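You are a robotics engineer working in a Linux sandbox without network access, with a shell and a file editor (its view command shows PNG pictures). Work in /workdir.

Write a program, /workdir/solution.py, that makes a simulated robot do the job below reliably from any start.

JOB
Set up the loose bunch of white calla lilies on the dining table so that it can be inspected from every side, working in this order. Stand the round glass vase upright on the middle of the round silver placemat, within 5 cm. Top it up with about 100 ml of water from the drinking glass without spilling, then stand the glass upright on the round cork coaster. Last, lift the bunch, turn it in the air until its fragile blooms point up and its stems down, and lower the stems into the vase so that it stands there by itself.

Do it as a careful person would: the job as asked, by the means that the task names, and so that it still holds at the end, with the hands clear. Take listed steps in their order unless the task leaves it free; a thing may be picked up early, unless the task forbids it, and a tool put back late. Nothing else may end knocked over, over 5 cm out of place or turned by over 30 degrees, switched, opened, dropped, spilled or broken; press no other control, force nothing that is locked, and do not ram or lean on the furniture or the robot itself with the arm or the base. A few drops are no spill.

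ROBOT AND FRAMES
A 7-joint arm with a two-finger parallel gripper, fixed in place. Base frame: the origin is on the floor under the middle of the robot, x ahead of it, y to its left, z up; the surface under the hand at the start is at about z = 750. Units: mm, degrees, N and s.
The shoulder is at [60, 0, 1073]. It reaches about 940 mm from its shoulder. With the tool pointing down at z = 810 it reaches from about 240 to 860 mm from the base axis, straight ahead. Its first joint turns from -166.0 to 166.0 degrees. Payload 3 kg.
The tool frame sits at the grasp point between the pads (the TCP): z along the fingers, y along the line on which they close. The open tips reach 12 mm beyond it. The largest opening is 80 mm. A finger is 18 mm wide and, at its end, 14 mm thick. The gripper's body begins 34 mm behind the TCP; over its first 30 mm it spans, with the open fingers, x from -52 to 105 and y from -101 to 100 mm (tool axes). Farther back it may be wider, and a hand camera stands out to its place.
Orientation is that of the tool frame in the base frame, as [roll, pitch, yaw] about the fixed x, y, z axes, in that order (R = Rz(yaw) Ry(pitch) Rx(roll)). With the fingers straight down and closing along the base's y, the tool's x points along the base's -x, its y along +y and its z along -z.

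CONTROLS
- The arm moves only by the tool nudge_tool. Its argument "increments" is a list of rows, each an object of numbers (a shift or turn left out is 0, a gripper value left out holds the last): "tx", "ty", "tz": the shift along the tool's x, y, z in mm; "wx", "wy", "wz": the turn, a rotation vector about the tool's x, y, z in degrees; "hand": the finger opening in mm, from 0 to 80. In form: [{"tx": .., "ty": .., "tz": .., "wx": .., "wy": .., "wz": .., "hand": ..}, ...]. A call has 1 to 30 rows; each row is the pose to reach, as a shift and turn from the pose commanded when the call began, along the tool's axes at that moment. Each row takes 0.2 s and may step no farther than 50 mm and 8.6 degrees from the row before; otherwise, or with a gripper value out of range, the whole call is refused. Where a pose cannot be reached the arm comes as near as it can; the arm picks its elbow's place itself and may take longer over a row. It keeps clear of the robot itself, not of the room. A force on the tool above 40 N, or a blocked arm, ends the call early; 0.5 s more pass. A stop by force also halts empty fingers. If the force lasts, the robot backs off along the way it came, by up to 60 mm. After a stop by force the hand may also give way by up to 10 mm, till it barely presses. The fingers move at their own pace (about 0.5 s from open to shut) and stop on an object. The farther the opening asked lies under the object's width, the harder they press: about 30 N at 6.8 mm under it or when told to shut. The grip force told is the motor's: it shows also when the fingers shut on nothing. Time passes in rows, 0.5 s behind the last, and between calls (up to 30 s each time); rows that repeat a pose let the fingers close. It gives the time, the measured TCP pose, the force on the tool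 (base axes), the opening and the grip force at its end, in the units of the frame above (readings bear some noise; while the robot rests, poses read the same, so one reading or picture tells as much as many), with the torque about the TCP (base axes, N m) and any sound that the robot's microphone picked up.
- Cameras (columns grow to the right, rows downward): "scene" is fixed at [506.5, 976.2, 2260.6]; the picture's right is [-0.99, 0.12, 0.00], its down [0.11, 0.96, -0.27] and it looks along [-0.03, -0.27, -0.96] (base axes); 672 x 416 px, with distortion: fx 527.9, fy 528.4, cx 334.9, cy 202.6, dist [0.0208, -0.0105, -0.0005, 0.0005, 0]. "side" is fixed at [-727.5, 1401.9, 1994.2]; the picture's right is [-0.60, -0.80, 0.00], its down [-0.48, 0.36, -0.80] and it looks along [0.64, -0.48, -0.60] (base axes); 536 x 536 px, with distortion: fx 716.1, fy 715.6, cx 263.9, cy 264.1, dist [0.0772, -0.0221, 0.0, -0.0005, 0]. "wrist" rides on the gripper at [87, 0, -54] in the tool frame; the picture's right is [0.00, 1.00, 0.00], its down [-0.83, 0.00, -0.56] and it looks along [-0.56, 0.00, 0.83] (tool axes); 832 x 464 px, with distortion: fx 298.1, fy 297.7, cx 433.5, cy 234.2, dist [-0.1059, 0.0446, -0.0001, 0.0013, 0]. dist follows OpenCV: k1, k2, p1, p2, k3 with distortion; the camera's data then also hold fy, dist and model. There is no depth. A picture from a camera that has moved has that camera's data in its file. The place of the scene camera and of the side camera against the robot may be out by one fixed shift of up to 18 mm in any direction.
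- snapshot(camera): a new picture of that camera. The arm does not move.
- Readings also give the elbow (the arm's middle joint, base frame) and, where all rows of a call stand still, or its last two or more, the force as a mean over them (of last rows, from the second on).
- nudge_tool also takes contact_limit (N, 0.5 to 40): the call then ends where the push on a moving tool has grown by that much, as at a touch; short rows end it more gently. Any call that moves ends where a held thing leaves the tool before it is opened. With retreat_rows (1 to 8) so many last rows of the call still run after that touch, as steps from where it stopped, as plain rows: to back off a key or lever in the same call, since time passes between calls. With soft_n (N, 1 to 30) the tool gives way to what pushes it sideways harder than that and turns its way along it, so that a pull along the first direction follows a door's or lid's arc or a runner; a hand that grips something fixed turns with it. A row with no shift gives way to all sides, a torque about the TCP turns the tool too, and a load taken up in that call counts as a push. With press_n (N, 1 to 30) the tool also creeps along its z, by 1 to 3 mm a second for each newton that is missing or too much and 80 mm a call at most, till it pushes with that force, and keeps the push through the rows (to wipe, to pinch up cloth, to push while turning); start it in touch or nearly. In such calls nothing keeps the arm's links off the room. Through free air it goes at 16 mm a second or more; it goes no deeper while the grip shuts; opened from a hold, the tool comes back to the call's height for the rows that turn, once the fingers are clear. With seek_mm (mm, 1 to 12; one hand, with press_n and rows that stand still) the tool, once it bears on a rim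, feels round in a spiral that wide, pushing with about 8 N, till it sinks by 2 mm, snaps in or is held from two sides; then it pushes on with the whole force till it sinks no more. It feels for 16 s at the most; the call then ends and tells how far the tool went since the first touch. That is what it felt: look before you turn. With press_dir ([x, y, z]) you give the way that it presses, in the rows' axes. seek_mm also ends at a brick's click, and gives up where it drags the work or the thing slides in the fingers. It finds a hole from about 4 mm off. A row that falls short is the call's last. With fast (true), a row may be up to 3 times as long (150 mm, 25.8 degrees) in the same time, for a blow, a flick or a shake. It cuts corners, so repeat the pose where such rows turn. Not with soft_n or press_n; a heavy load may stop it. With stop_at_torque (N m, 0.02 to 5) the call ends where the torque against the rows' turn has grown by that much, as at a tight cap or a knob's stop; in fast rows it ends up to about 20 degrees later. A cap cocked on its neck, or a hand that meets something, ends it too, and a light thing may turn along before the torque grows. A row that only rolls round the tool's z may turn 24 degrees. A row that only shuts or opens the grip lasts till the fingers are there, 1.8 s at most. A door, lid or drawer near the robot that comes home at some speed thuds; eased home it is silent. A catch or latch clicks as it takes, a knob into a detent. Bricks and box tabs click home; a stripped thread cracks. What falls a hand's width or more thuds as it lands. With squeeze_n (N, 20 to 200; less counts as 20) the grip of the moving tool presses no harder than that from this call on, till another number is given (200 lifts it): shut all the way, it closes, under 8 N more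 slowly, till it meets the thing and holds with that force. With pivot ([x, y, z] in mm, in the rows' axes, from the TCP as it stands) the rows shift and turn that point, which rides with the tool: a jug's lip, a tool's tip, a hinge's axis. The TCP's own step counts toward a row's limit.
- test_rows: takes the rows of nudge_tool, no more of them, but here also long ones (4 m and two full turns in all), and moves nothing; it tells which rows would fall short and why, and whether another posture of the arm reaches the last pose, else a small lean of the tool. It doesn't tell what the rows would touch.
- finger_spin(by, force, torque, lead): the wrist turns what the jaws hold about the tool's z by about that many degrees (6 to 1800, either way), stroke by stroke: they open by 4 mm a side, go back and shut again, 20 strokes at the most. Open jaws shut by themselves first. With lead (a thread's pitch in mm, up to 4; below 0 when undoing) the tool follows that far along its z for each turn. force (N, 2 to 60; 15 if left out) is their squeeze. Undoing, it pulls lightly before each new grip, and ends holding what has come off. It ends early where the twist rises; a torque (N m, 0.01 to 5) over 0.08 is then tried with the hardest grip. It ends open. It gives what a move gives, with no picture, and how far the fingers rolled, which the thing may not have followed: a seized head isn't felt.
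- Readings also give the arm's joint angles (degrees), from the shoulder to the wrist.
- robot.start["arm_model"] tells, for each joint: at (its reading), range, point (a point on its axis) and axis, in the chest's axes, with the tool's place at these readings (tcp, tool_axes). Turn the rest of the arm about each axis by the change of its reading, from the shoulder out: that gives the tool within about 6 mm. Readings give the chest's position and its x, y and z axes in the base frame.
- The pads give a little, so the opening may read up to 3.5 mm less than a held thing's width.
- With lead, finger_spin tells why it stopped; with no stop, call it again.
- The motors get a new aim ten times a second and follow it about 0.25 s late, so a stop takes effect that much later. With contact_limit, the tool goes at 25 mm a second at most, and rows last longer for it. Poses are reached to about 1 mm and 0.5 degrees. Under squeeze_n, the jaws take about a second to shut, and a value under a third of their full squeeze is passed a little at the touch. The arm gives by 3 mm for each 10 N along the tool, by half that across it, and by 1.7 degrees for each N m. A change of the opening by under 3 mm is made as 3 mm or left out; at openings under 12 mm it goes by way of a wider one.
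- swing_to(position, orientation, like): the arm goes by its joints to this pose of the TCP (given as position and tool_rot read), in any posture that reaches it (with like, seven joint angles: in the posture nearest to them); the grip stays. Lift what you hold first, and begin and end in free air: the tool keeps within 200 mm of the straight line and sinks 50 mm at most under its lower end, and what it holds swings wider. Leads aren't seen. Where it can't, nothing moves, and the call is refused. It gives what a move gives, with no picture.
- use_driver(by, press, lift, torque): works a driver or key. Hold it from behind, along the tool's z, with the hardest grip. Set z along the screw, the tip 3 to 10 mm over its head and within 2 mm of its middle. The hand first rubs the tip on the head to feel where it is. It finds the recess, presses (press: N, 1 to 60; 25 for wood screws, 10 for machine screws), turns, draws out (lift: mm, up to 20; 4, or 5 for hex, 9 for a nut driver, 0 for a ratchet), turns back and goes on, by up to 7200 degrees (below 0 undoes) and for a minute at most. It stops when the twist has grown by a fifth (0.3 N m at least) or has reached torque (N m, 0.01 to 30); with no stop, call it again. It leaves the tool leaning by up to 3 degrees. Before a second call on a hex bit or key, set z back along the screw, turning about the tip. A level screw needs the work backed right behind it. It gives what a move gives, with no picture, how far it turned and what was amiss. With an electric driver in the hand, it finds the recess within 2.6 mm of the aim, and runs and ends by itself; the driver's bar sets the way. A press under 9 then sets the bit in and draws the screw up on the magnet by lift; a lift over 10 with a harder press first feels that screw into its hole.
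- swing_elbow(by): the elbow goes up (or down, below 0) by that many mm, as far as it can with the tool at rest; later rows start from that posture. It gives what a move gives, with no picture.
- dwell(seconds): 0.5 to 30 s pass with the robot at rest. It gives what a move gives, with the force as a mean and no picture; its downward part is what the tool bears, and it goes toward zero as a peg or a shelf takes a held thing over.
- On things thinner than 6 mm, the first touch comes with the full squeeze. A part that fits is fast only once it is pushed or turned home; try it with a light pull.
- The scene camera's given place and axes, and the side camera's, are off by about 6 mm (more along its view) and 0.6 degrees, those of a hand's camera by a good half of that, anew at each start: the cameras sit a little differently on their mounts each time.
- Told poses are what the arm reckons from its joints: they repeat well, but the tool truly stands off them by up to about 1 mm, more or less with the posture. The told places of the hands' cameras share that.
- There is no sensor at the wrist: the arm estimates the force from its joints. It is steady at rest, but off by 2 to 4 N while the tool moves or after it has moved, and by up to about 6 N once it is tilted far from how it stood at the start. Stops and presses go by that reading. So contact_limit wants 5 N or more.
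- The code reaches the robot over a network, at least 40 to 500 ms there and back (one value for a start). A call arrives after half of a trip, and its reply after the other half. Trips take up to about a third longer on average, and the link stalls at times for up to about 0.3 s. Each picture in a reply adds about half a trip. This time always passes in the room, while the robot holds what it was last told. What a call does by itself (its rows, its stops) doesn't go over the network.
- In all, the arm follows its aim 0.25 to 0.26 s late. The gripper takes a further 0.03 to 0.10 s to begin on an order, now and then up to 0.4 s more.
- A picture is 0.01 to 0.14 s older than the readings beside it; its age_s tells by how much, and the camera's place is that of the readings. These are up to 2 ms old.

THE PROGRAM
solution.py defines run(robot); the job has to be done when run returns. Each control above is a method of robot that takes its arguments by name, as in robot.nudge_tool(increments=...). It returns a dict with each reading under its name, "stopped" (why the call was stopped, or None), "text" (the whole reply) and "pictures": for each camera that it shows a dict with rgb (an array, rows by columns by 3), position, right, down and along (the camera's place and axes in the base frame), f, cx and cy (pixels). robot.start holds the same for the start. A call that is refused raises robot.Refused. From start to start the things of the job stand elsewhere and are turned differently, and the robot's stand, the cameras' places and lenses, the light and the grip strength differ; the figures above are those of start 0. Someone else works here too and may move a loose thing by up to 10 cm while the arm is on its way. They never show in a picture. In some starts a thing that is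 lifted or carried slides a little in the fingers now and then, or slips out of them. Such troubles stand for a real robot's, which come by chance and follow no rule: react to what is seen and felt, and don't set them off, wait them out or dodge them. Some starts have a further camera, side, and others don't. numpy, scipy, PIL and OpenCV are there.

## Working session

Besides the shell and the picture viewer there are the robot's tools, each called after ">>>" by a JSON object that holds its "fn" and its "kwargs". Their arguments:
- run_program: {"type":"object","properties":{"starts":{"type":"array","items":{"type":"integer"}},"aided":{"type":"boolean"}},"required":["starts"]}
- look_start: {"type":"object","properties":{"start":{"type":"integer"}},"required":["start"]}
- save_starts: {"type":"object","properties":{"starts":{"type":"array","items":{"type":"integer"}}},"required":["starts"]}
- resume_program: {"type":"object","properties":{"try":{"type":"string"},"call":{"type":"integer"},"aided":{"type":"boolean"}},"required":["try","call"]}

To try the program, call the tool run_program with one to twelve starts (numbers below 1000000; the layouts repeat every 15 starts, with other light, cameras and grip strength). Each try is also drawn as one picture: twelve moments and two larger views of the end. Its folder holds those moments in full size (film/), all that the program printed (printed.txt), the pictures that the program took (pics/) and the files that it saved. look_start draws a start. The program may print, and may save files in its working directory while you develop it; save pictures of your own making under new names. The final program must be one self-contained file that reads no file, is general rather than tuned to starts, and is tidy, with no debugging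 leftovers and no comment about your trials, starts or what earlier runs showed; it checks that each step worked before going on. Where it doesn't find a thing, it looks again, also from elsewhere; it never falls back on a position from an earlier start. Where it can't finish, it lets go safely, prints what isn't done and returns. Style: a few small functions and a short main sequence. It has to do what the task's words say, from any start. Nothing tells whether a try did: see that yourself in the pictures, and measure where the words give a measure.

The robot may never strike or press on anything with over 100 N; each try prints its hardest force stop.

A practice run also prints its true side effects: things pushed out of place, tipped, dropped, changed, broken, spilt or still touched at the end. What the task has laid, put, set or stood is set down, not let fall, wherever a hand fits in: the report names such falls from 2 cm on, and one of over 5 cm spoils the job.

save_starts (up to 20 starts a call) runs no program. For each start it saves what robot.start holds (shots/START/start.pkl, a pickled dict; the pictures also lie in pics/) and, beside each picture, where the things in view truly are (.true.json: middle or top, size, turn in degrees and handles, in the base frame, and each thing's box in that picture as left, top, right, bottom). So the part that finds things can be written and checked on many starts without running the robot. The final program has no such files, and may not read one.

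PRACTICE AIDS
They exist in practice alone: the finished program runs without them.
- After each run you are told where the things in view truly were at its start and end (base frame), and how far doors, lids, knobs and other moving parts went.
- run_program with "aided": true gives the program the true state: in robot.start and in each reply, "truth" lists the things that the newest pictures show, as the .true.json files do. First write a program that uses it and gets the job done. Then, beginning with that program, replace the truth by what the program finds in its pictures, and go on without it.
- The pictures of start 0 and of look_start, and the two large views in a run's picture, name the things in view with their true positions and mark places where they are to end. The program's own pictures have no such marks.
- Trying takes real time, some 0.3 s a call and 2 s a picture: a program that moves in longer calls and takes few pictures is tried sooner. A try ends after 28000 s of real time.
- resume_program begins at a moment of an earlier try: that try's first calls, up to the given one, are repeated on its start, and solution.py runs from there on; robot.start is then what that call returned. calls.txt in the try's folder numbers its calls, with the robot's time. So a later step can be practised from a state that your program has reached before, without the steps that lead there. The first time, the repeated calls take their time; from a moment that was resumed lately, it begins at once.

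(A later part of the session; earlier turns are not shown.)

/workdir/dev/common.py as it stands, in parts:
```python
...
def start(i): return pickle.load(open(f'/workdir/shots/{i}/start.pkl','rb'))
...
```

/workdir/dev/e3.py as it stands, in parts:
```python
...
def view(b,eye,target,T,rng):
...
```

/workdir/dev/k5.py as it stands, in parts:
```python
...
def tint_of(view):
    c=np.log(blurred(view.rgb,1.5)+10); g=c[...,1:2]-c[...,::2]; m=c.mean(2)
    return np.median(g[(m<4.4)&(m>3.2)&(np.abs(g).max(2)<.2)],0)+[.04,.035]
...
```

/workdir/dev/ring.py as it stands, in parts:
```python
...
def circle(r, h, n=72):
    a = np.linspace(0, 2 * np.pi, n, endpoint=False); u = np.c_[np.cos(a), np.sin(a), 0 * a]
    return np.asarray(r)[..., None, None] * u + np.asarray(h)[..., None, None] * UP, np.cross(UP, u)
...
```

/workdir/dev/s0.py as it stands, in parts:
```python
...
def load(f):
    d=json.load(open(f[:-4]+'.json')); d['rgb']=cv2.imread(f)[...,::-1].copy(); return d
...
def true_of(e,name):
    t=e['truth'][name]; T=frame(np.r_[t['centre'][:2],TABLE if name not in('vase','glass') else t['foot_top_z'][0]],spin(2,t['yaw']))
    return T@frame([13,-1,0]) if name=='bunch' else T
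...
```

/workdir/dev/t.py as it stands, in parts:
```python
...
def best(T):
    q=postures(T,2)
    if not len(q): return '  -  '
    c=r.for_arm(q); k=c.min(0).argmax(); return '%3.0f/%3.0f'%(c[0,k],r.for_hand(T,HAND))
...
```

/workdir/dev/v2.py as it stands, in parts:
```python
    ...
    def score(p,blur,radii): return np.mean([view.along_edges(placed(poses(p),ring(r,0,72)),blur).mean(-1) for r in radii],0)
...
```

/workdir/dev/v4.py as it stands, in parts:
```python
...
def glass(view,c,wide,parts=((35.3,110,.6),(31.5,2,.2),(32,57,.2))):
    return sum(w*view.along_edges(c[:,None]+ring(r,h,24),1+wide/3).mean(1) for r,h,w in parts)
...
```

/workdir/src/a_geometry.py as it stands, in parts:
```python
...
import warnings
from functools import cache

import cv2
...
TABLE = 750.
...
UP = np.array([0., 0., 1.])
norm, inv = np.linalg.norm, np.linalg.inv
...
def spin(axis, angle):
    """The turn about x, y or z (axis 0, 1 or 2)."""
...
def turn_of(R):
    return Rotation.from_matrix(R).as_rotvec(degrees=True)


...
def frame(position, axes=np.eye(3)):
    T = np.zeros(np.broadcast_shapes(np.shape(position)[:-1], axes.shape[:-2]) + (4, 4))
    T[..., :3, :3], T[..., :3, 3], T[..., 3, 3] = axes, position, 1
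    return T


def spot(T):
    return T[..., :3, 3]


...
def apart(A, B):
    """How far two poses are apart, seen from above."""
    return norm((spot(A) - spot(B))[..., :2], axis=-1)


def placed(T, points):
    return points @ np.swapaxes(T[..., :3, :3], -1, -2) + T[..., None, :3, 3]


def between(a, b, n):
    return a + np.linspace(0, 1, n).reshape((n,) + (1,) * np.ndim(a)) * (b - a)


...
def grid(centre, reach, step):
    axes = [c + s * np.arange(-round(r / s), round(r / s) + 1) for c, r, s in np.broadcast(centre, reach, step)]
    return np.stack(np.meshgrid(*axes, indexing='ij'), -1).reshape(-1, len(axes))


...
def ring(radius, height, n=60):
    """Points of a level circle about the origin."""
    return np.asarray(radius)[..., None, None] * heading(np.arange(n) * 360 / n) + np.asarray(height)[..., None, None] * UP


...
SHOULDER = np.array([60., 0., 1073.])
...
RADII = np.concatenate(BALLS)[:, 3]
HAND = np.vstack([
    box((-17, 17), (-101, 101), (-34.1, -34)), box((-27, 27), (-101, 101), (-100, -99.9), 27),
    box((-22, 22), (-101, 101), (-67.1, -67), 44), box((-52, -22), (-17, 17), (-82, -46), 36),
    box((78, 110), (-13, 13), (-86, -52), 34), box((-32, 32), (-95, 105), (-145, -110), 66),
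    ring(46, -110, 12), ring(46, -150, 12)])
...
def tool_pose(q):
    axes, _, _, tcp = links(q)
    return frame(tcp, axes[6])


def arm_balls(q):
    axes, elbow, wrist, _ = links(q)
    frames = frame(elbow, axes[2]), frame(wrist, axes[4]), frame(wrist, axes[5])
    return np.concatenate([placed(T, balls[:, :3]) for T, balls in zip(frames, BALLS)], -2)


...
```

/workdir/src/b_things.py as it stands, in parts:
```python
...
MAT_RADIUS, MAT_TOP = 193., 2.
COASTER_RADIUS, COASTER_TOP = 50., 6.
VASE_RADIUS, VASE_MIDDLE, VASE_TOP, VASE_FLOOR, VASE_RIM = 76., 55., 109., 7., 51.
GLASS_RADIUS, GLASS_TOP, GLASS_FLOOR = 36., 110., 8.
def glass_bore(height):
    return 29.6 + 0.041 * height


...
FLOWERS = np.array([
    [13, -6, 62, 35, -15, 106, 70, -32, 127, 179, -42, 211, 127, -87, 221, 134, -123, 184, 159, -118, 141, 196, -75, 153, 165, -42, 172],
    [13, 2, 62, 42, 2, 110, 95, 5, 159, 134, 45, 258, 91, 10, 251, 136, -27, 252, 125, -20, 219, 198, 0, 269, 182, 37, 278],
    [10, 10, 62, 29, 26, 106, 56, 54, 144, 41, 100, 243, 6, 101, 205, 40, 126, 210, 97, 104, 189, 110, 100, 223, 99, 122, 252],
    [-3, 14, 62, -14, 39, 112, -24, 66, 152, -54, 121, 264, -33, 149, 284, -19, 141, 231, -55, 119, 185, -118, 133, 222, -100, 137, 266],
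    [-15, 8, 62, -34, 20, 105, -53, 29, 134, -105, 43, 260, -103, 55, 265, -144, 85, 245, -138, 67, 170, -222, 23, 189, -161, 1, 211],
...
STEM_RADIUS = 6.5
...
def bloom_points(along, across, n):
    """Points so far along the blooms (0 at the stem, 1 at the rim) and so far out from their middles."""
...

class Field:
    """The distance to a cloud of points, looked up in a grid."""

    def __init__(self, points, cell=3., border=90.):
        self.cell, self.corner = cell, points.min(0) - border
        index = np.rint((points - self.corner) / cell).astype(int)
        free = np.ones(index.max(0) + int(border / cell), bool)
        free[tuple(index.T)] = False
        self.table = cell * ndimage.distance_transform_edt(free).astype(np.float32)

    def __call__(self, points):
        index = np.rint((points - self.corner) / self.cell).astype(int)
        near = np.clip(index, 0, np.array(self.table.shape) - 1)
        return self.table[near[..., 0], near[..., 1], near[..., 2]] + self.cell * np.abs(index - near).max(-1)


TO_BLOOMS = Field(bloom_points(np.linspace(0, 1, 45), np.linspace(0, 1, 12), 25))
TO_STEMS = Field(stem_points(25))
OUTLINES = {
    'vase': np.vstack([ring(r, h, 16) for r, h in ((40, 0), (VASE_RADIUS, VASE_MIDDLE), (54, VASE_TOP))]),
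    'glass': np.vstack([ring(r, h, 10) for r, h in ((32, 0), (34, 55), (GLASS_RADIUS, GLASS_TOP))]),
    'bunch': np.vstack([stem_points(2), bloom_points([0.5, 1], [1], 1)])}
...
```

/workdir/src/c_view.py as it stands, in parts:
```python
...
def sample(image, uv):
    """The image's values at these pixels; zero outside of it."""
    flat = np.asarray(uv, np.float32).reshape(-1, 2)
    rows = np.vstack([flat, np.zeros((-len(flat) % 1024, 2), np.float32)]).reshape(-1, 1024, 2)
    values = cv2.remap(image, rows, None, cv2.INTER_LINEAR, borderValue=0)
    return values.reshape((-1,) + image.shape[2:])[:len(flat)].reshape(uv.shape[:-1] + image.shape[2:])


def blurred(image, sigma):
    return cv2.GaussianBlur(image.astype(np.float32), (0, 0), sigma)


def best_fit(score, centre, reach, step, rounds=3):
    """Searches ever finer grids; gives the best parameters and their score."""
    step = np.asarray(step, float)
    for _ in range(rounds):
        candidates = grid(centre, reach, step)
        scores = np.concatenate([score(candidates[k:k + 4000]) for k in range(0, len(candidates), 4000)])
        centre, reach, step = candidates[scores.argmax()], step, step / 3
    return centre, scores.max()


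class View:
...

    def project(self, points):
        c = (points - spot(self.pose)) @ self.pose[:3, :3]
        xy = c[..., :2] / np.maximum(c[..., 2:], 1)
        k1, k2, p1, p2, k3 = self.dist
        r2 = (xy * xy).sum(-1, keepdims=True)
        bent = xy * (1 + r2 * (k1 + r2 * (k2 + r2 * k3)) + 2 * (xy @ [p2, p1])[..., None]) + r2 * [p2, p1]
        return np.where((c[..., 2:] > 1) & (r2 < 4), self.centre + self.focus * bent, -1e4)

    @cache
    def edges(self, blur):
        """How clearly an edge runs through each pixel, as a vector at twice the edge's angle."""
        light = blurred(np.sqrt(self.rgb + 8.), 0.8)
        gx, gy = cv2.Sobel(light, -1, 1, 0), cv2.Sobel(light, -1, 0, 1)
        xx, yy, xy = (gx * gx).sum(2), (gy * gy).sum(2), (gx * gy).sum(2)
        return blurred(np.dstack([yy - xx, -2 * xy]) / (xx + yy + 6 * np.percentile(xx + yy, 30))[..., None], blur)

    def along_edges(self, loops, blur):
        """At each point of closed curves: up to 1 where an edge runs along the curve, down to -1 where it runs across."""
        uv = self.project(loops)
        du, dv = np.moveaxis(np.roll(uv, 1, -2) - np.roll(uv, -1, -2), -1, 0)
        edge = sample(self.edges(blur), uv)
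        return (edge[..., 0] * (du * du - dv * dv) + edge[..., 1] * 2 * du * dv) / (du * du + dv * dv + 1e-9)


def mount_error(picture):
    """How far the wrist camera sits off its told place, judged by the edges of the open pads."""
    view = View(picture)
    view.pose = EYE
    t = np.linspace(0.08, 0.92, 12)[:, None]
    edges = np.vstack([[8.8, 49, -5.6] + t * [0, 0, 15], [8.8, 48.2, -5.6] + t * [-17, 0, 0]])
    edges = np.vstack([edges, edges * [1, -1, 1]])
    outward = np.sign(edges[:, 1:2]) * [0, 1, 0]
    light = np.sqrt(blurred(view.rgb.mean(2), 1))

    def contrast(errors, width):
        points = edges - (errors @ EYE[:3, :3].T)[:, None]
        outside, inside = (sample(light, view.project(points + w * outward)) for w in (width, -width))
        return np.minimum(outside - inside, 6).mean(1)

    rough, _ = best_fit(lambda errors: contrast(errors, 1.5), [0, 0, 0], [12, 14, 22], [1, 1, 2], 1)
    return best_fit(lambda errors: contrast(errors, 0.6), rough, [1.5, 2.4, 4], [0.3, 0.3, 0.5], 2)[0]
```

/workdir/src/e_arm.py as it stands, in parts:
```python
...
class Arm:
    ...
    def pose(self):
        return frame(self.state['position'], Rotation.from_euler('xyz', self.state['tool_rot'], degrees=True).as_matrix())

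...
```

View /workdir/dev/m.png

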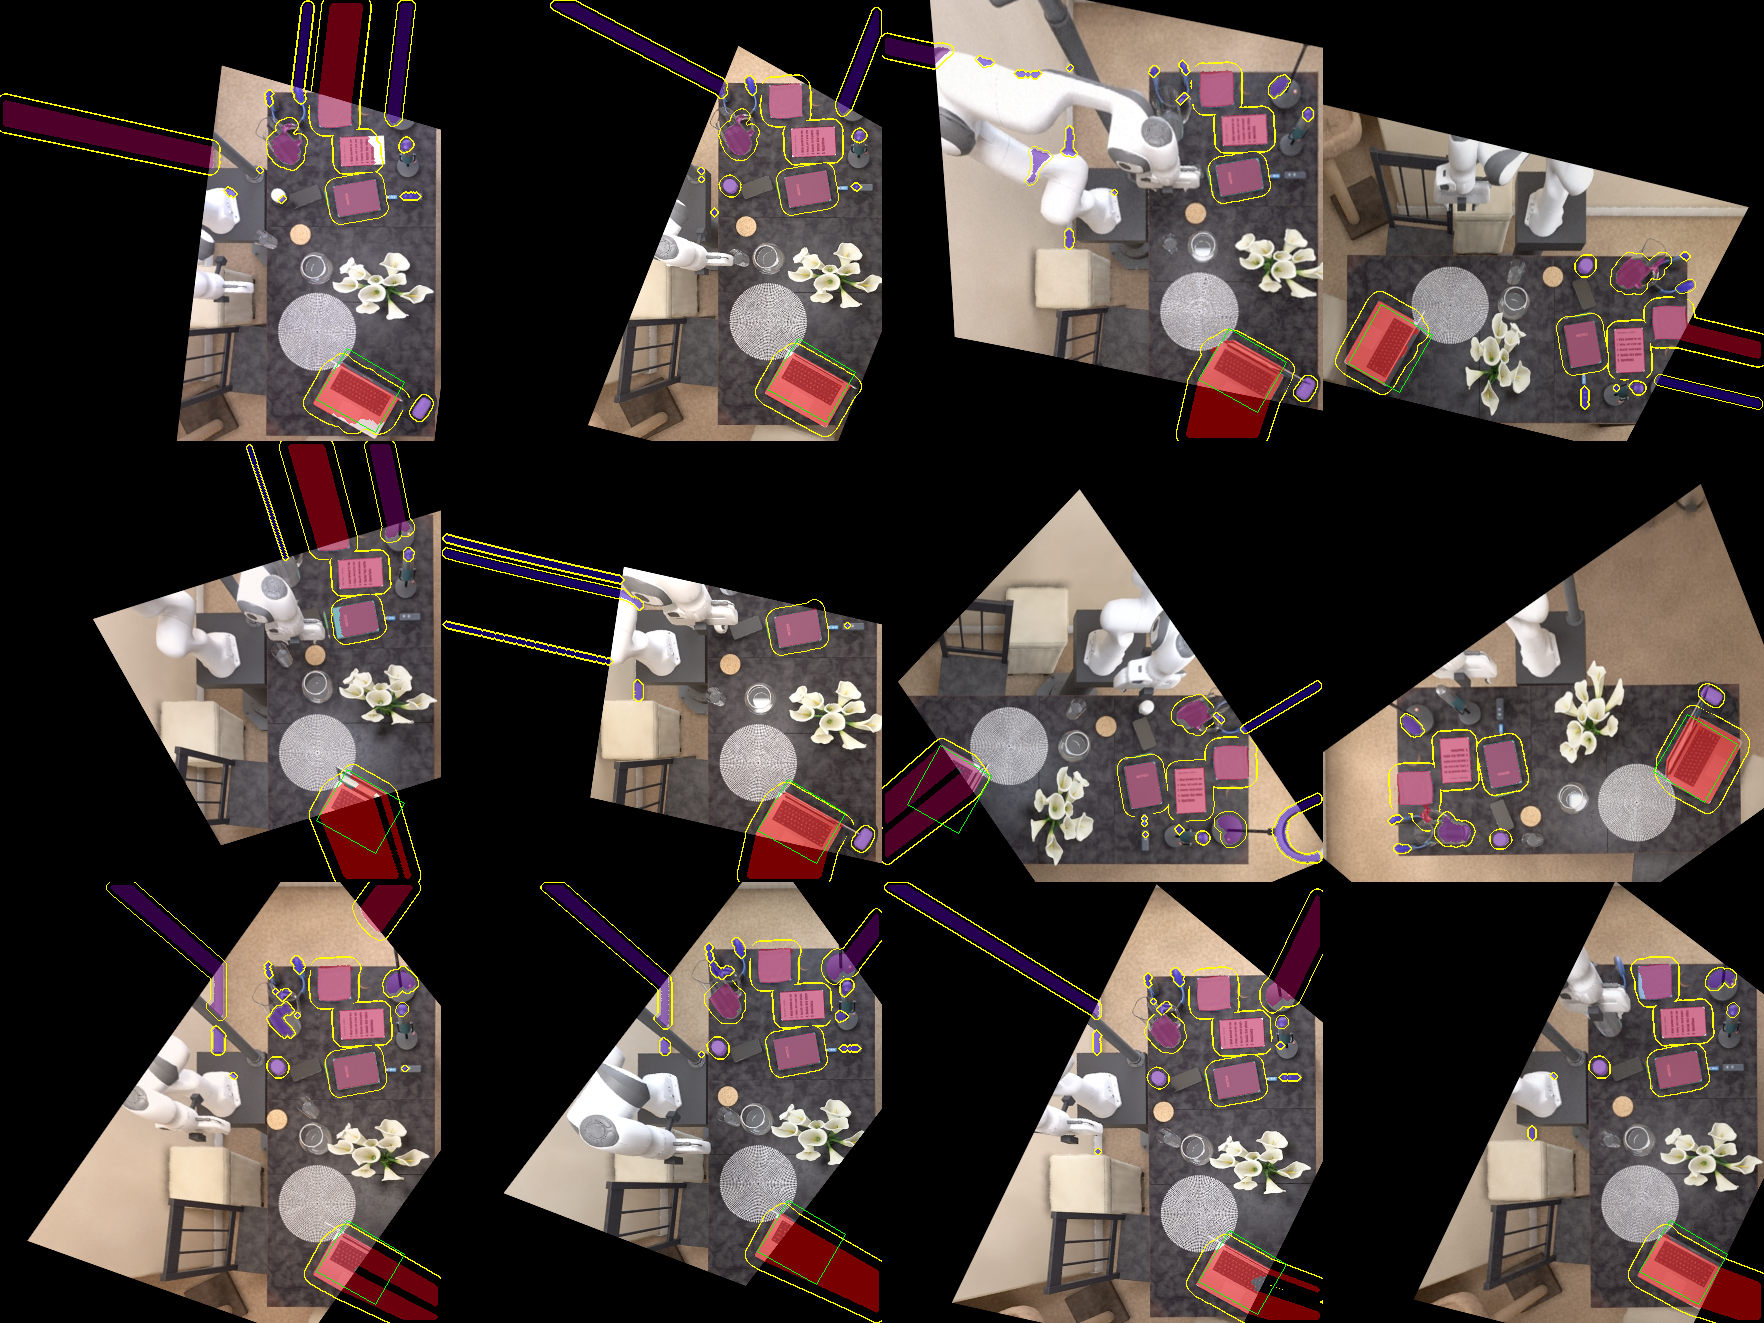

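```bash
cd /workdir && cp -r src src_ctx5 && python3 - <<'E'
import re
p='src/a_geometry.py'; s=open(p).read()
s=s.replace("from functools import cache\n","from contextlib import contextmanager\nfrom functools import lru_cache\n")
open(p,'w').write(s)
p='src/c_view.py'; s=open(p).read()
a=s.index('def best_fit'); b=s.index('    def project')
s=s[:a]+'''def in_parts(score, candidates):
    return np.concatenate([score(candidates[k:k + 4000]) for k in range(0, len(candidates), 4000)])


def best_fit(score, centre, reach, step, halvings=3):
    """Searches a grid and climbs on in ever smaller steps; gives the best parameters and their score."""
    candidates, step = grid(centre, reach, step), np.asarray(step, float)
    centre = candidates[in_parts(score, candidates).argmax()]
    for _ in range(40):
        candidates = grid(centre, step, step)
        scores = score(candidates)
        if scores.max() > scores[len(scores) // 2]:
            centre = candidates[scores.argmax()]
        elif halvings:
            step, halvings = step / 2, halvings - 1
        else:
            break
    return centre, scores.max()


class View:
    """A picture with its camera, which has a tint and, on the wrist, a mounting error."""

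    def __init__(self, picture, tint=(0, 0), mount=None):
        self.rgb, self.tint, self.on_wrist = np.asarray(picture['rgb']), tint, mount is not None
        self.pose = frame(picture['position'], np.array([picture['right'], picture['down'], picture['along']]).T)
        self.pose = self.pose @ frame(mount) if self.on_wrist else self.pose
        self.focus = np.array([picture['f'], picture.get('fy', picture['f'])])
        self.centre = np.array([picture['cx'], picture['cy']])
        self.dist = picture.get('dist', np.zeros(5))

'''+s[b:]
s=s.replace('''    @cache
    def edges''','''    def flat(self, points):
        """Where points lie in a picture of half the size and without distortion."""
        c = (points - spot(self.pose)) @ self.pose[:3, :3]
        return np.clip((self.centre + self.focus * c[..., :2] / np.maximum(c[..., 2:], 3)) / 2, -3000, 3000)

    def flattened(self, image):
        """The image at half the size and without distortion; zero where the fingers may be."""
        height, width = image.shape[:2]
        xy = (np.dstack(np.meshgrid(np.arange(0, width, 2), np.arange(0, height, 2))) - self.centre) / self.focus
        rays = placed(self.pose, 100 * np.dstack([xy, np.ones(xy.shape[:2])]))
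        return sample(image, self.project(rays)) * ((xy[..., 1:] < 0.25) | (not self.on_wrist))

    @lru_cache(12)
    def colour(self, blur):
        """For each pixel, as logarithms: its light, green over red, and green over blue."""
        logs = np.log(blurred(self.rgb, blur) + 10)
        return np.dstack([logs.mean(2), logs[..., 1:2] - logs[..., ::2] - np.float32(self.tint)])

    @lru_cache(12)
    def edges''')
s=s.replace('''def mount_error(picture):''','''def tint_of(picture):
    """The camera's colour cast, judged by the dark, slightly purple table top."""
    colour = View(picture).colour(1.5)
    table = (np.abs(colour - [3.8, 0, 0]) < [0.6, 0.2, 0.2]).all(2)
    return np.median(colour[table][:, 1:], 0) + [0.04, 0.035] if table.any() else np.zeros(2)


def mount_error(picture):''')
s=s.replace("[12, 14, 22], [1, 1, 2], 1)","[12, 14, 22], [1, 1, 2], 0)").replace("[0.3, 0.3, 0.5], 2)[0]","[0.3, 0.3, 0.5], 1)[0]")
open(p,'w').write(s)
p='src/b_things.py'; s=open(p).read()
s=s.replace('''class Field:''','''def bunch_pieces():
    """The corners of convex pieces that make up the bunch: forty of stem, then twenty of bloom."""
    tie, bend, top = FLOWERS[:, 0:1], FLOWERS[:, 1:2], FLOWERS[:, 2:3]
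    cuts = [middle + ring(STEM_RADIUS, 0, 6) for middle in (tie * [-1.6, -1.6, 0.03], tie * [0.7, 0.7, 0.8], tie, bend, top)]
    cuts += [bloom_points([along], [1], 1).reshape(10, 6, 3) for along in (0.45, 1)]
    return np.concatenate([np.concatenate(ends, 1) for ends in zip(cuts, cuts[1:])])


class Field:''')
s=s.replace("TO_BLOOMS = Field","PIECES = bunch_pieces()\nTO_BLOOMS = Field")
open(p,'w').write(s)
E
cat > src/d_finders.py <<'E'


# ---------------------------------------------------------------- finding things
# Each like_ function tells, for many poses, how much a view looks as if the thing were there (up to about 1).
# With slack, in mm, it is content with poses that far off.

def on_rings(view, poses, blur, radii, height, n):
    """The colours on circles about a thing's axis, and whether all of them are in the picture."""
    colours = np.array([sample(view.colour(blur), view.project(placed(poses, ring(radius, height, n)))) for radius in radii])
    return np.moveaxis(colours, -1, 0), (colours[..., 0] > 2).all(0)


def like_mat(view, poses, slack):
    """A disc that is lighter than the table."""
    (light, _, _), seen = on_rings(view, poses, 2, (110, 186 - slack, 198 + slack), MAT_TOP, 32)
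    return (seen * np.clip((light[:2].min(0) - light[2]) / 0.8, -0.4, 1)).mean(1)


def like_coaster(view, poses, slack):
    """An orange disc."""
    (light, over_red, over_blue), seen = on_rings(view, poses, 1, (25, 47 - slack, 53 + slack), COASTER_TOP - 1, 20)
    orange = np.clip(np.minimum(over_blue - over_red, 2.2 * over_blue) / 0.45, 0, 1) * np.clip((light - 4.1) / 0.6, 0, 1)
    return (seen * (orange[:2].min(0) - orange[2])).mean(1)


def like_vase(view, poses, slack):
    """A bright rim."""
    radii = VASE_RIM + np.array([0, -1, 1]) * (6 + slack / 2)
    (light, _, _), seen = on_rings(view, poses, 0.7 + slack / 4, radii, VASE_TOP - 2.5, 32)
    return (seen * np.clip((light[0] - light[1:].max(0)) / 0.35, -0.6, 1)).mean(1)


def like_glass(view, poses, slack):
    """The edges of rim and foot."""
    rim, foot = (view.along_edges(placed(poses, ring(*circle, 24)), 1 + slack / 3).mean(1) for circle in ((35.3, GLASS_TOP), (31.5, 2)))
    return 0.7 * rim + 0.3 * foot


def like_held_glass(view, poses, slack):
    """The two edges of the rim, from close by."""
    radii = [35.1] if slack else [34.2, 36]
    return np.mean([view.along_edges(placed(poses, ring(r, GLASS_TOP, 72)), 1.2 + slack).mean(1) for r in radii], 0)


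@lru_cache(12)
def plant_colours(view):
    """How much each pixel looks like stem, and like bloom."""
    _, over_red, over_blue = np.moveaxis(view.colour(1.2), -1, 0)
    plant = np.clip(np.minimum(over_red + 0.09, over_blue - 0.04) / 0.04, -1, 1)
    green = np.clip(np.minimum(over_red - 0.22, over_blue - 0.25) / 0.08, -1, 1)
    return view.flattened(np.dstack([plant + 2 * green, np.minimum(plant, 0.3 - 0.7 * green)]))


def draw_bunch(view, pose):
    """Where the view would show stem, and where bloom."""
    pieces, drawing = placed(pose, PIECES), np.zeros(plant_colours(view).shape, np.uint8)
    corners, rays = np.int32(8 * view.flat(pieces)), pieces - spot(view.pose)
    ahead = (rays @ view.pose[:3, 2]).max(1) > 5
    for k in np.argsort(-norm(rays, axis=2).mean(1)):
        if ahead[k]:
            cv2.fillConvexPoly(drawing, cv2.convexHull(corners[k]), (1, 0) if k < 40 else (0, 1), shift=3)
    return drawing


def like_bunch(view, poses, slack):
    """Cream blooms on green stems: with slack at a few points, without it all over."""
    colours = plant_colours(view)
    if slack:
        blooms, stems, around = (sample(colours, view.flat(placed(poses, points))) for points in (
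            bloom_points([0.9], [0.7], 1), FLOWERS[:, :2].reshape(-1, 3), ring(270, 200, 16)))
        return 0.6 * blooms[..., 1].mean(1) + 0.2 * np.maximum(stems[..., 0], 0).mean(1) - 0.4 * np.maximum(around[..., 1], 0).mean(1)
    area = np.count_nonzero(colours * draw_bunch(view, poses[len(poses) // 2]))
    return np.array([np.vdot(colours, draw_bunch(view, pose)) for pose in poses]) / (area + 1500)


# For each thing: how it looks, the steps to search in (x, y and perhaps the turn), and the likeness that is enough.
LOOKS = {'mat': (like_mat, [16, 16], 0.5), 'coaster': (like_coaster, [10, 10], 0.5), 'vase': (like_vase, [5, 5], 0.38),
         'glass': (like_glass, [5, 5], 0.36), 'bunch': (like_bunch, [24, 24, 15], 0.5)}


def moved(pose, changes):
    """The pose shifted along x and y, and turned about z, x and y, as far as the changes go."""
    x, y, yaw, roll, pitch = np.pad(changes, [(0, 0), (0, 5 - changes.shape[1])]).T
    return frame(spot(pose) + np.c_[x, y, 0 * x], spin(0, roll) @ spin(1, pitch) @ spin(2, yaw) @ pose[:3, :3])


def refine(name, views, pose, reach=0, step=None):
    """The pose close by that fits all views best, and its likeness in the two that show it best."""
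    like, coarse, _ = LOOKS[name]
    step = np.array(step or coarse) / 4
    change, _ = best_fit(lambda changes: sum(like(view, moved(pose, changes), 0) for view in views), 0 * step, reach, step)
    poses = moved(pose, change[None])
    return poses[0], np.sort([like(view, poses, 0)[0] for view in views])[-2:].mean()


def locate(name, views, near, reach, avoid=()):
    """The likeliest pose of a standing thing that is within reach of a pose and not at those to avoid, and its likeness."""
    like, step, _ = LOOKS[name]
    poses = moved(near, grid(0, [reach, reach, 180][:len(step)], step))
    poses = poses[np.all([apart(poses, near) < reach + 1, *(apart(poses, other) > 75 for other in avoid)], 0)]
    scores = np.sort([in_parts(lambda part: like(view, part, 0.6 * step[0]), poses) for view in views], 0)[-2:].mean(0)
    peaks = []
    for _ in range(4):
        peaks.append(poses[scores.argmax()])
        scores[(apart(poses, peaks[-1]) < 3 * step[0]) & (poses[:, :3, 0] @ peaks[-1][:3, 0] > 0.8)] = -1
    return max((refine(name, views, pose, step[0] * (name != 'bunch')) for pose in peaks), key=lambda found: found[1])


def water_level(view, glass):
    """The height of the water's edge in the glass, or None. Lower edges are its floor, seen through the water."""
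    levels = np.arange(4, 95, 0.5)
    loops = placed(glass, levels[:, None] * UP)[:, None] + ring(glass_bore(levels), 0 * levels, 72)
    edge = np.max([view.along_edges(loops + shift @ glass[:3, :3].T, 1).mean(1) for shift in grid(0, [1.4, 0.7, 0], 0.7)], 0)
    peaks = levels[(edge > 0.38) & (edge == ndimage.maximum_filter1d(edge, 9))]
    return peaks.max() if len(peaks) else None


class Clutter:
    """Whatever else the scene camera shows on the table, taken to be about as high as it is wide and to lean out a little."""
    CELL, REACH = 5, 1100

    def __init__(self, view, q, things):
        seen_mat, _ = locate('mat', [view], things['mat'], 40)
        view.pose = frame(spot(things['mat']) - spot(seen_mat)) @ view.pose
        light, _, over_blue = np.moveaxis(view.colour(1), -1, 0)
        table = np.median(sample(light.copy(), view.project(placed(things['mat'], ring(240, 0)))))
        other = np.uint8((light > table + 0.55) & ((over_blue < 0.06) | (view.rgb.min(2) > 240)))
        known = [(arm_balls(q), RADII + 55), (placed(tool_pose(q), HAND), 65), (between(SHOULDER, SHOULDER - 320 * UP, 6), 150),
                 (placed(things['mat'], ring(MAT_RADIUS - 100, 0)), 115), (spot(things['coaster'])[None], COASTER_RADIUS + 25)]
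        for points, radii in known + [(placed(things[name], outline), 50) for name, outline in OUTLINES.items()]:
            for centre, radius in zip(view.project(points), radii * view.focus[0] / norm(points - spot(view.pose), axis=1)):
                cv2.circle(other, centre.astype(int).tolist(), int(radius), 0, -1)
        side = 2 * self.REACH // self.CELL + 1
        cells = grid([*SHOULDER[:2], TABLE], [self.REACH, self.REACH, 0], self.CELL).reshape(side, side, 3)
        taken = sample(other, np.clip(view.project(cells), 0, np.array(other.shape[::-1]) - 1)) > 0
        taken = ndimage.binary_opening(ndimage.binary_fill_holes(ndimage.binary_closing(taken, iterations=4)), iterations=2)
        blobs, count = ndimage.label(taken)
        inside = self.CELL * ndimage.distance_transform_edt(taken)
        outside, nearest = ndimage.distance_transform_edt(~taken, self.CELL, return_indices=True)
        heights = np.minimum(3 * ndimage.maximum(inside, blobs, np.arange(count + 1)), 250)
        self.map = np.dstack([outside - inside, heights[blobs[tuple(nearest)]]])

    def __call__(self, points):
        """The distance from points to it; below zero inside."""
        index = np.clip(np.rint((points - SHOULDER + self.REACH) / self.CELL).astype(int), 0, len(self.map) - 1)
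        aside, height = np.moveaxis(self.map[index[..., 0], index[..., 1]], -1, 0)
        up = points[..., 2] - TABLE
        return np.maximum(aside - 0.2 * np.minimum(up, height), 2 * (up - height))
E
cat > dev/data.py <<'E'
exec(open('/workdir/dev/s0.py').read())
import sys,time
NAMES = {'mat': 'round placemat', 'coaster': 'cork coaster', 'vase': 'glass vase', 'glass': 'drinking glass', 'bunch': 'calla lily bunch'}
def dataset(pattern):
    out=[]
    for f in sorted(sum([glob.glob('/workdir/runs/'+p) for p in pattern.split()],[])):
        c='/tmp/cache2_'+os.path.basename(f)+'.pkl'
        if not os.path.exists(c):
            L=pickle.load(open(f+'/log.pkl','rb')); F=sorted(g for g in glob.glob(f+'/pics/*.png') if not os.path.basename(g).startswith('000'))
            if len(L)!=len(F): print('skip',f); continue
            m=np.median([mount_error(load(g)) for g,e in [(g,e) for g,e in zip(F,L) if e['camera']=='wrist' and e['gap']>79][:5]],0); tint={}
            for g,e in zip(F,L):
                if e['camera'] not in tint: tint[e['camera']]=tint_of(load(g))
                e.update(file=g,mount=m,tint=tint[e['camera']],run=os.path.basename(f),tool=frame(e['p'],Rotation.from_euler('xyz',e['rot'],degrees=True).as_matrix()))
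            pickle.dump(L,open(c,'wb'))
        out+=pickle.load(open(c,'rb'))
    return out
def view_of(e): return View(load(e['file']),e['tint'],e['mount'] if e['camera']=='wrist' else None)
def shot(i):
    S=pickle.load(open(f'/workdir/shots/{i}/start.pkl','rb')); T={}
    for c in ('scene','side','wrist'):
        f=f'/workdir/shots/{i}/pics/000_{c}.true.json'
        for t in json.load(open(f))['things'] if os.path.exists(f) else ():
            if 'centre' in t: T[t['name']]=t
    P={k:frame(np.r_[T[n]['centre'][:2],TABLE],spin(2,T[n]['yaw'])) for k,n in NAMES.items()}; P['bunch']=P['bunch']@frame([13,-1,0])
    return S,P
def err(A,B):
    d=spot(A)-spot(B); return '%.0f,%.0f'%(d[0],d[1])
E
cat > dev/k6.py <<'E'
exec(open('/workdir/dev/data.py').read())
O=frame([*SHOULDER[:2],TABLE])
for i in range(15):
    S,P=shot(i); p=S['pictures']; V=[View(p['scene'],tint_of(p['scene'])),View(p['wrist'],tint_of(p['wrist']),mount_error(p['wrist']))]; print('%2d'%i,end=' '); t=time.time()
    for n in ('mat','coaster','vase','glass','bunch'):
        print(n[:2],end=' ')
        for v in V[:1 if n in('bunch','mat') else 2]:
            T,s=locate(n,[v],O,1000,[P['vase'],P['mat']] if n=='glass' else ()); d=apart(T,P[n]); print('%s%.2f'%('%d:'%d if d<45 else 'X',s),end=' ')
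        if n=='bunch': print('%.0f°'%turn_of(T[:3,:3]@P[n][:3,:3].T)[2],end='')
        print('|',end=' ')
    print('%.0fs'%(time.time()-t))
E
export OMP_NUM_THREADS=1 OPENBLAS_NUM_THREADS=1; python3 dev/k6.py
```

```text
 0 ma 9:0.63 | co 7:0.46 X0.21 | va 11:0.65 1:0.47 | gl X0.63 X0.45 | bu 6:0.53 -1°| 5s
 1 ma 12:0.74 | co 12:0.59 X0.19 | va 10:0.74 1:0.71 | gl X0.57 0:0.65 | bu 1:0.48 -2°| 5s
 2 ma 17:0.60 | co 19:0.50 1:1.00 | va 18:0.70 0:0.89 | gl X0.57 X0.51 | bu 22:0.45 0°| 5s
 3 ma 4:0.75 | co 6:0.60 X0.16 | va 6:0.85 0:0.95 | gl X0.59 2:0.54 | bu 6:0.53 0°| 5s
 4 ma 6:0.52 | co 13:0.46 0:1.00 | va 15:0.43 2:0.99 | gl X0.46 X0.52 | bu 9:0.45 -1°| 5s
 5 ma 13:0.81 | co 15:0.85 1:0.97 | va 13:0.90 1:1.00 | gl X0.60 X0.45 | bu 12:0.57 -0°| 5s
 6 ma 16:0.55 | co 9:0.45 X0.15 | va 10:0.85 1:0.57 | gl X0.61 1:0.59 | bu 17:0.45 -0°| 5s
 7 ma 8:0.68 | co 9:0.93 3:0.55 | va 8:0.98 0:0.88 | gl X0.41 X0.49 | bu 10:0.57 0°| 6s
 8 ma 17:0.72 | co 19:0.68 1:0.98 | va 18:0.67 1:0.96 | gl X0.53 X0.49 | bu X0.41 -53°| 5s
 9 ma 9:0.67 | co 13:0.52 4:0.93 | va 14:0.66 8:0.69 | gl X0.60 X0.47 | bu 7:0.55 0°| 5s
10 ma 14:0.67 | co 16:0.71 0:1.00 | va 14:0.69 0:0.96 | gl X0.60 2:0.51 | bu 4:0.56 -1°| 5s
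11 ma 8:0.65 | co 10:0.59 2:0.99 | va 10:0.66 1:0.98 | gl X0.61 X0.45 | bu 1:0.50 -0°| 5s
12 ma 5:0.62 | co 9:0.47 4:0.61 | va 11:0.55 X0.12 | gl X0.59 X0.62 | bu 11:0.45 2°| 5s
13 ma 12:0.70 | co 11:0.49 X0.20 | va 13:0.94 0:0.82 | gl X0.61 X0.49 | bu 14:0.44 -1°| 5s
14 ma 14:0.86 | co 17:0.86 X0.21 | va 14:0.99 X0.13 | gl X0.52 X0.40 | bu 13:0.58 -1°| 5s
```

```bash
cd /workdir && cat > dev/k7.py <<'E'
exec(open('/workdir/dev/data.py').read())
O=frame([*SHOULDER[:2],TABLE]); D=dataset(sys.argv[1])
for k in range(len(D)-3):
    if [e['camera'] for e in D[k:k+4]]==['wrist','scene']*2 and D[k]['time']>2:
        E=[D[k],D[k+2]]; V=[view_of(e) for e in E]; e=E[1]; print(e['run'][4:],'%-5s'%e['tag'],end=' '); t=time.time()
        for n in {'':['mat','coaster','vase','glass'],'glass':['coaster','glass'],'bunch':['mat','vase','bunch']}[e['tag']]:
            P=true_of(e,n); av=[true_of(e,'vase'),true_of(e,'mat')] if n=='glass' else []; T,s=locate(n,V,O,1000,av); F,f=locate(n,V,O,1000,av+[P])
            print(n[:2],err(T,P),'%.2f/%.2f'%(s,f),('%.0f°'%turn_of(T[:3,:3]@P[:3,:3].T)[2]) if n=='bunch' else '',end='| ')
            if n=='bunch': print('wrong yaw %.2f'%max(refine(n,V,P@frame([0,0,0],spin(2,a)))[1] for a in range(45,330,45)),end=' ')
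        print('%.0fs'%(time.time()-t))
E
export OMP_NUM_THREADS=1 OPENBLAS_NUM_THREADS=1; python3 dev/k7.py '021_* 029_*'
```

```text
start0       ma 0,-1 0.91/0.14 | co 3,-1 0.96/0.07 | va 3,-1 0.89/0.04 | gl 2,-1 0.58/0.26 | 7s
start0 glass co 1,-2 0.95/0.13 | gl 2,-1 0.51/0.30 | 3s
start0 bunch ma -4,-2 0.76/0.11 | va 4,-0 0.70/0.07 | bu -0,-1 0.65/0.65 -0°| wrong yaw 0.65 10s
start12       ma 0,-4 0.79/0.13 | co 1,-0 0.97/0.06 | va 0,-1 0.89/0.06 | gl 3,-0 0.45/0.29 | 7s
start12 glass co 1,-1 0.98/0.08 | gl 2,-0 0.54/0.33 | 3s
start12 bunch ma -2,0 0.78/0.16 | va 2,2 0.62/0.05 | bu 2,-2 0.78/0.78 0°| wrong yaw 0.79 9s
start14       ma -0,2 0.96/0.12 | co 2,3 0.96/0.08 | va 1,1 0.91/0.13 | gl 0,1 0.45/0.24 | 7s
start14 glass co 2,2 0.97/0.10 | gl 3,1 0.44/0.38 | 3s
start14 bunch ma 2,2 0.84/0.10 | va 3,-1 0.69/0.03 | bu 3,3 0.79/0.63 -1°| wrong yaw 0.57 10s
start5       ma 0,0 0.86/0.12 | co -1,-1 1.00/0.08 | va -1,-1 0.88/0.09 | gl -2,-1 0.51/0.30 | 7s
start5 glass co -1,-1 1.00/0.16 | gl -1,-2 0.46/0.29 | 3s
start5 bunch ma 0,5 0.76/0.14 | va -1,-0 0.82/0.04 | bu 4,0 0.86/0.64 -1°| wrong yaw 0.86 10s
start1       ma -6,-4 0.85/0.21 | co -2,-2 0.99/0.15 | va 1,-1 0.98/0.08 | gl -1,-2 0.53/0.29 | 7s
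start1 glass co -1,-2 0.99/0.10 | gl 0,-3 0.49/0.29 | 3s
start1 bunch ma -4,1 0.70/0.10 | va -1,-2 0.80/0.08 | bu -2,3 0.74/0.74 -1°| wrong yaw 0.74 11s
start10       ma 3,1 0.47/0.12 | co -0,-0 0.50/0.10 | va 0,1 0.48/0.07 | gl 340,663 0.23/0.23 | 8s
start10 glass co -1,0 1.00/0.13 | gl 0,-0 0.57/0.33 | 3s
start10 bunch ma 3,-1 0.93/0.12 | va -1,-2 0.60/0.05 | bu -1,4 0.76/0.57 0°| wrong yaw 0.76 11s
start12       ma 0,-8 0.18/0.10 | co -4,0 0.32/0.09 | va -129,-839 0.06/0.06 | gl -259,-48 0.32/0.32 | 7s
start12       ma -1,-4 0.69/0.13 | co 1,0 0.96/0.05 | va 0,-0 0.86/0.08 | gl 3,0 0.45/0.32 | 7s
start12 glass co 0,-1 1.00/0.08 | gl 1,-0 0.52/0.30 | 3s
start12 bunch ma -2,2 0.74/0.17 | va 4,3 0.50/0.08 | bu 0,-0 0.76/0.39 0°| wrong yaw 0.30 9s
start12 bunch ma -4,-1 0.53/0.21 | va 2,1 0.63/0.09 | bu 32,3 0.24/0.25 -114°| wrong yaw 0.26 9s
start13       ma -1,-1 0.34/0.26 | co 191,-126 0.11/0.11 | va -0,2 0.38/0.22 | gl 408,-354 0.27/0.27 | 6s
start13       ma 0,0 0.80/0.12 | co 1,1 0.82/0.09 | va 2,1 0.89/0.05 | gl -2,2 0.45/0.22 | 7s
start13 glass co 0,0 0.87/0.15 | gl 2,1 0.53/0.30 | 3s
start13 bunch ma -2,-0 0.65/0.08 | va 3,-2 0.68/0.08 | bu -1,0 0.54/0.54 -0°| wrong yaw 0.17 9s
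start14       ma 2,2 0.46/0.13 | co 869,-754 0.10/0.10 | va 66,196 0.05/0.05 | gl 905,-221 0.28/0.28 | 7s
start14       ma -1,2 0.81/0.19 | co 1,2 0.91/0.10 | va 1,0 0.95/0.08 | gl 1,0 0.49/0.30 | 7s
start14 glass co 1,1 0.98/0.16 | gl 2,0 0.49/0.31 | 3s
start2 glass co 0,-1 0.91/0.19 | gl -1,-1 0.44/0.34 | 3s
start2 bunch ma 2,4 0.75/0.11 | va 3,-1 0.69/0.04 | bu -2,1 0.79/0.79 -0°| wrong yaw 0.79 10s
```

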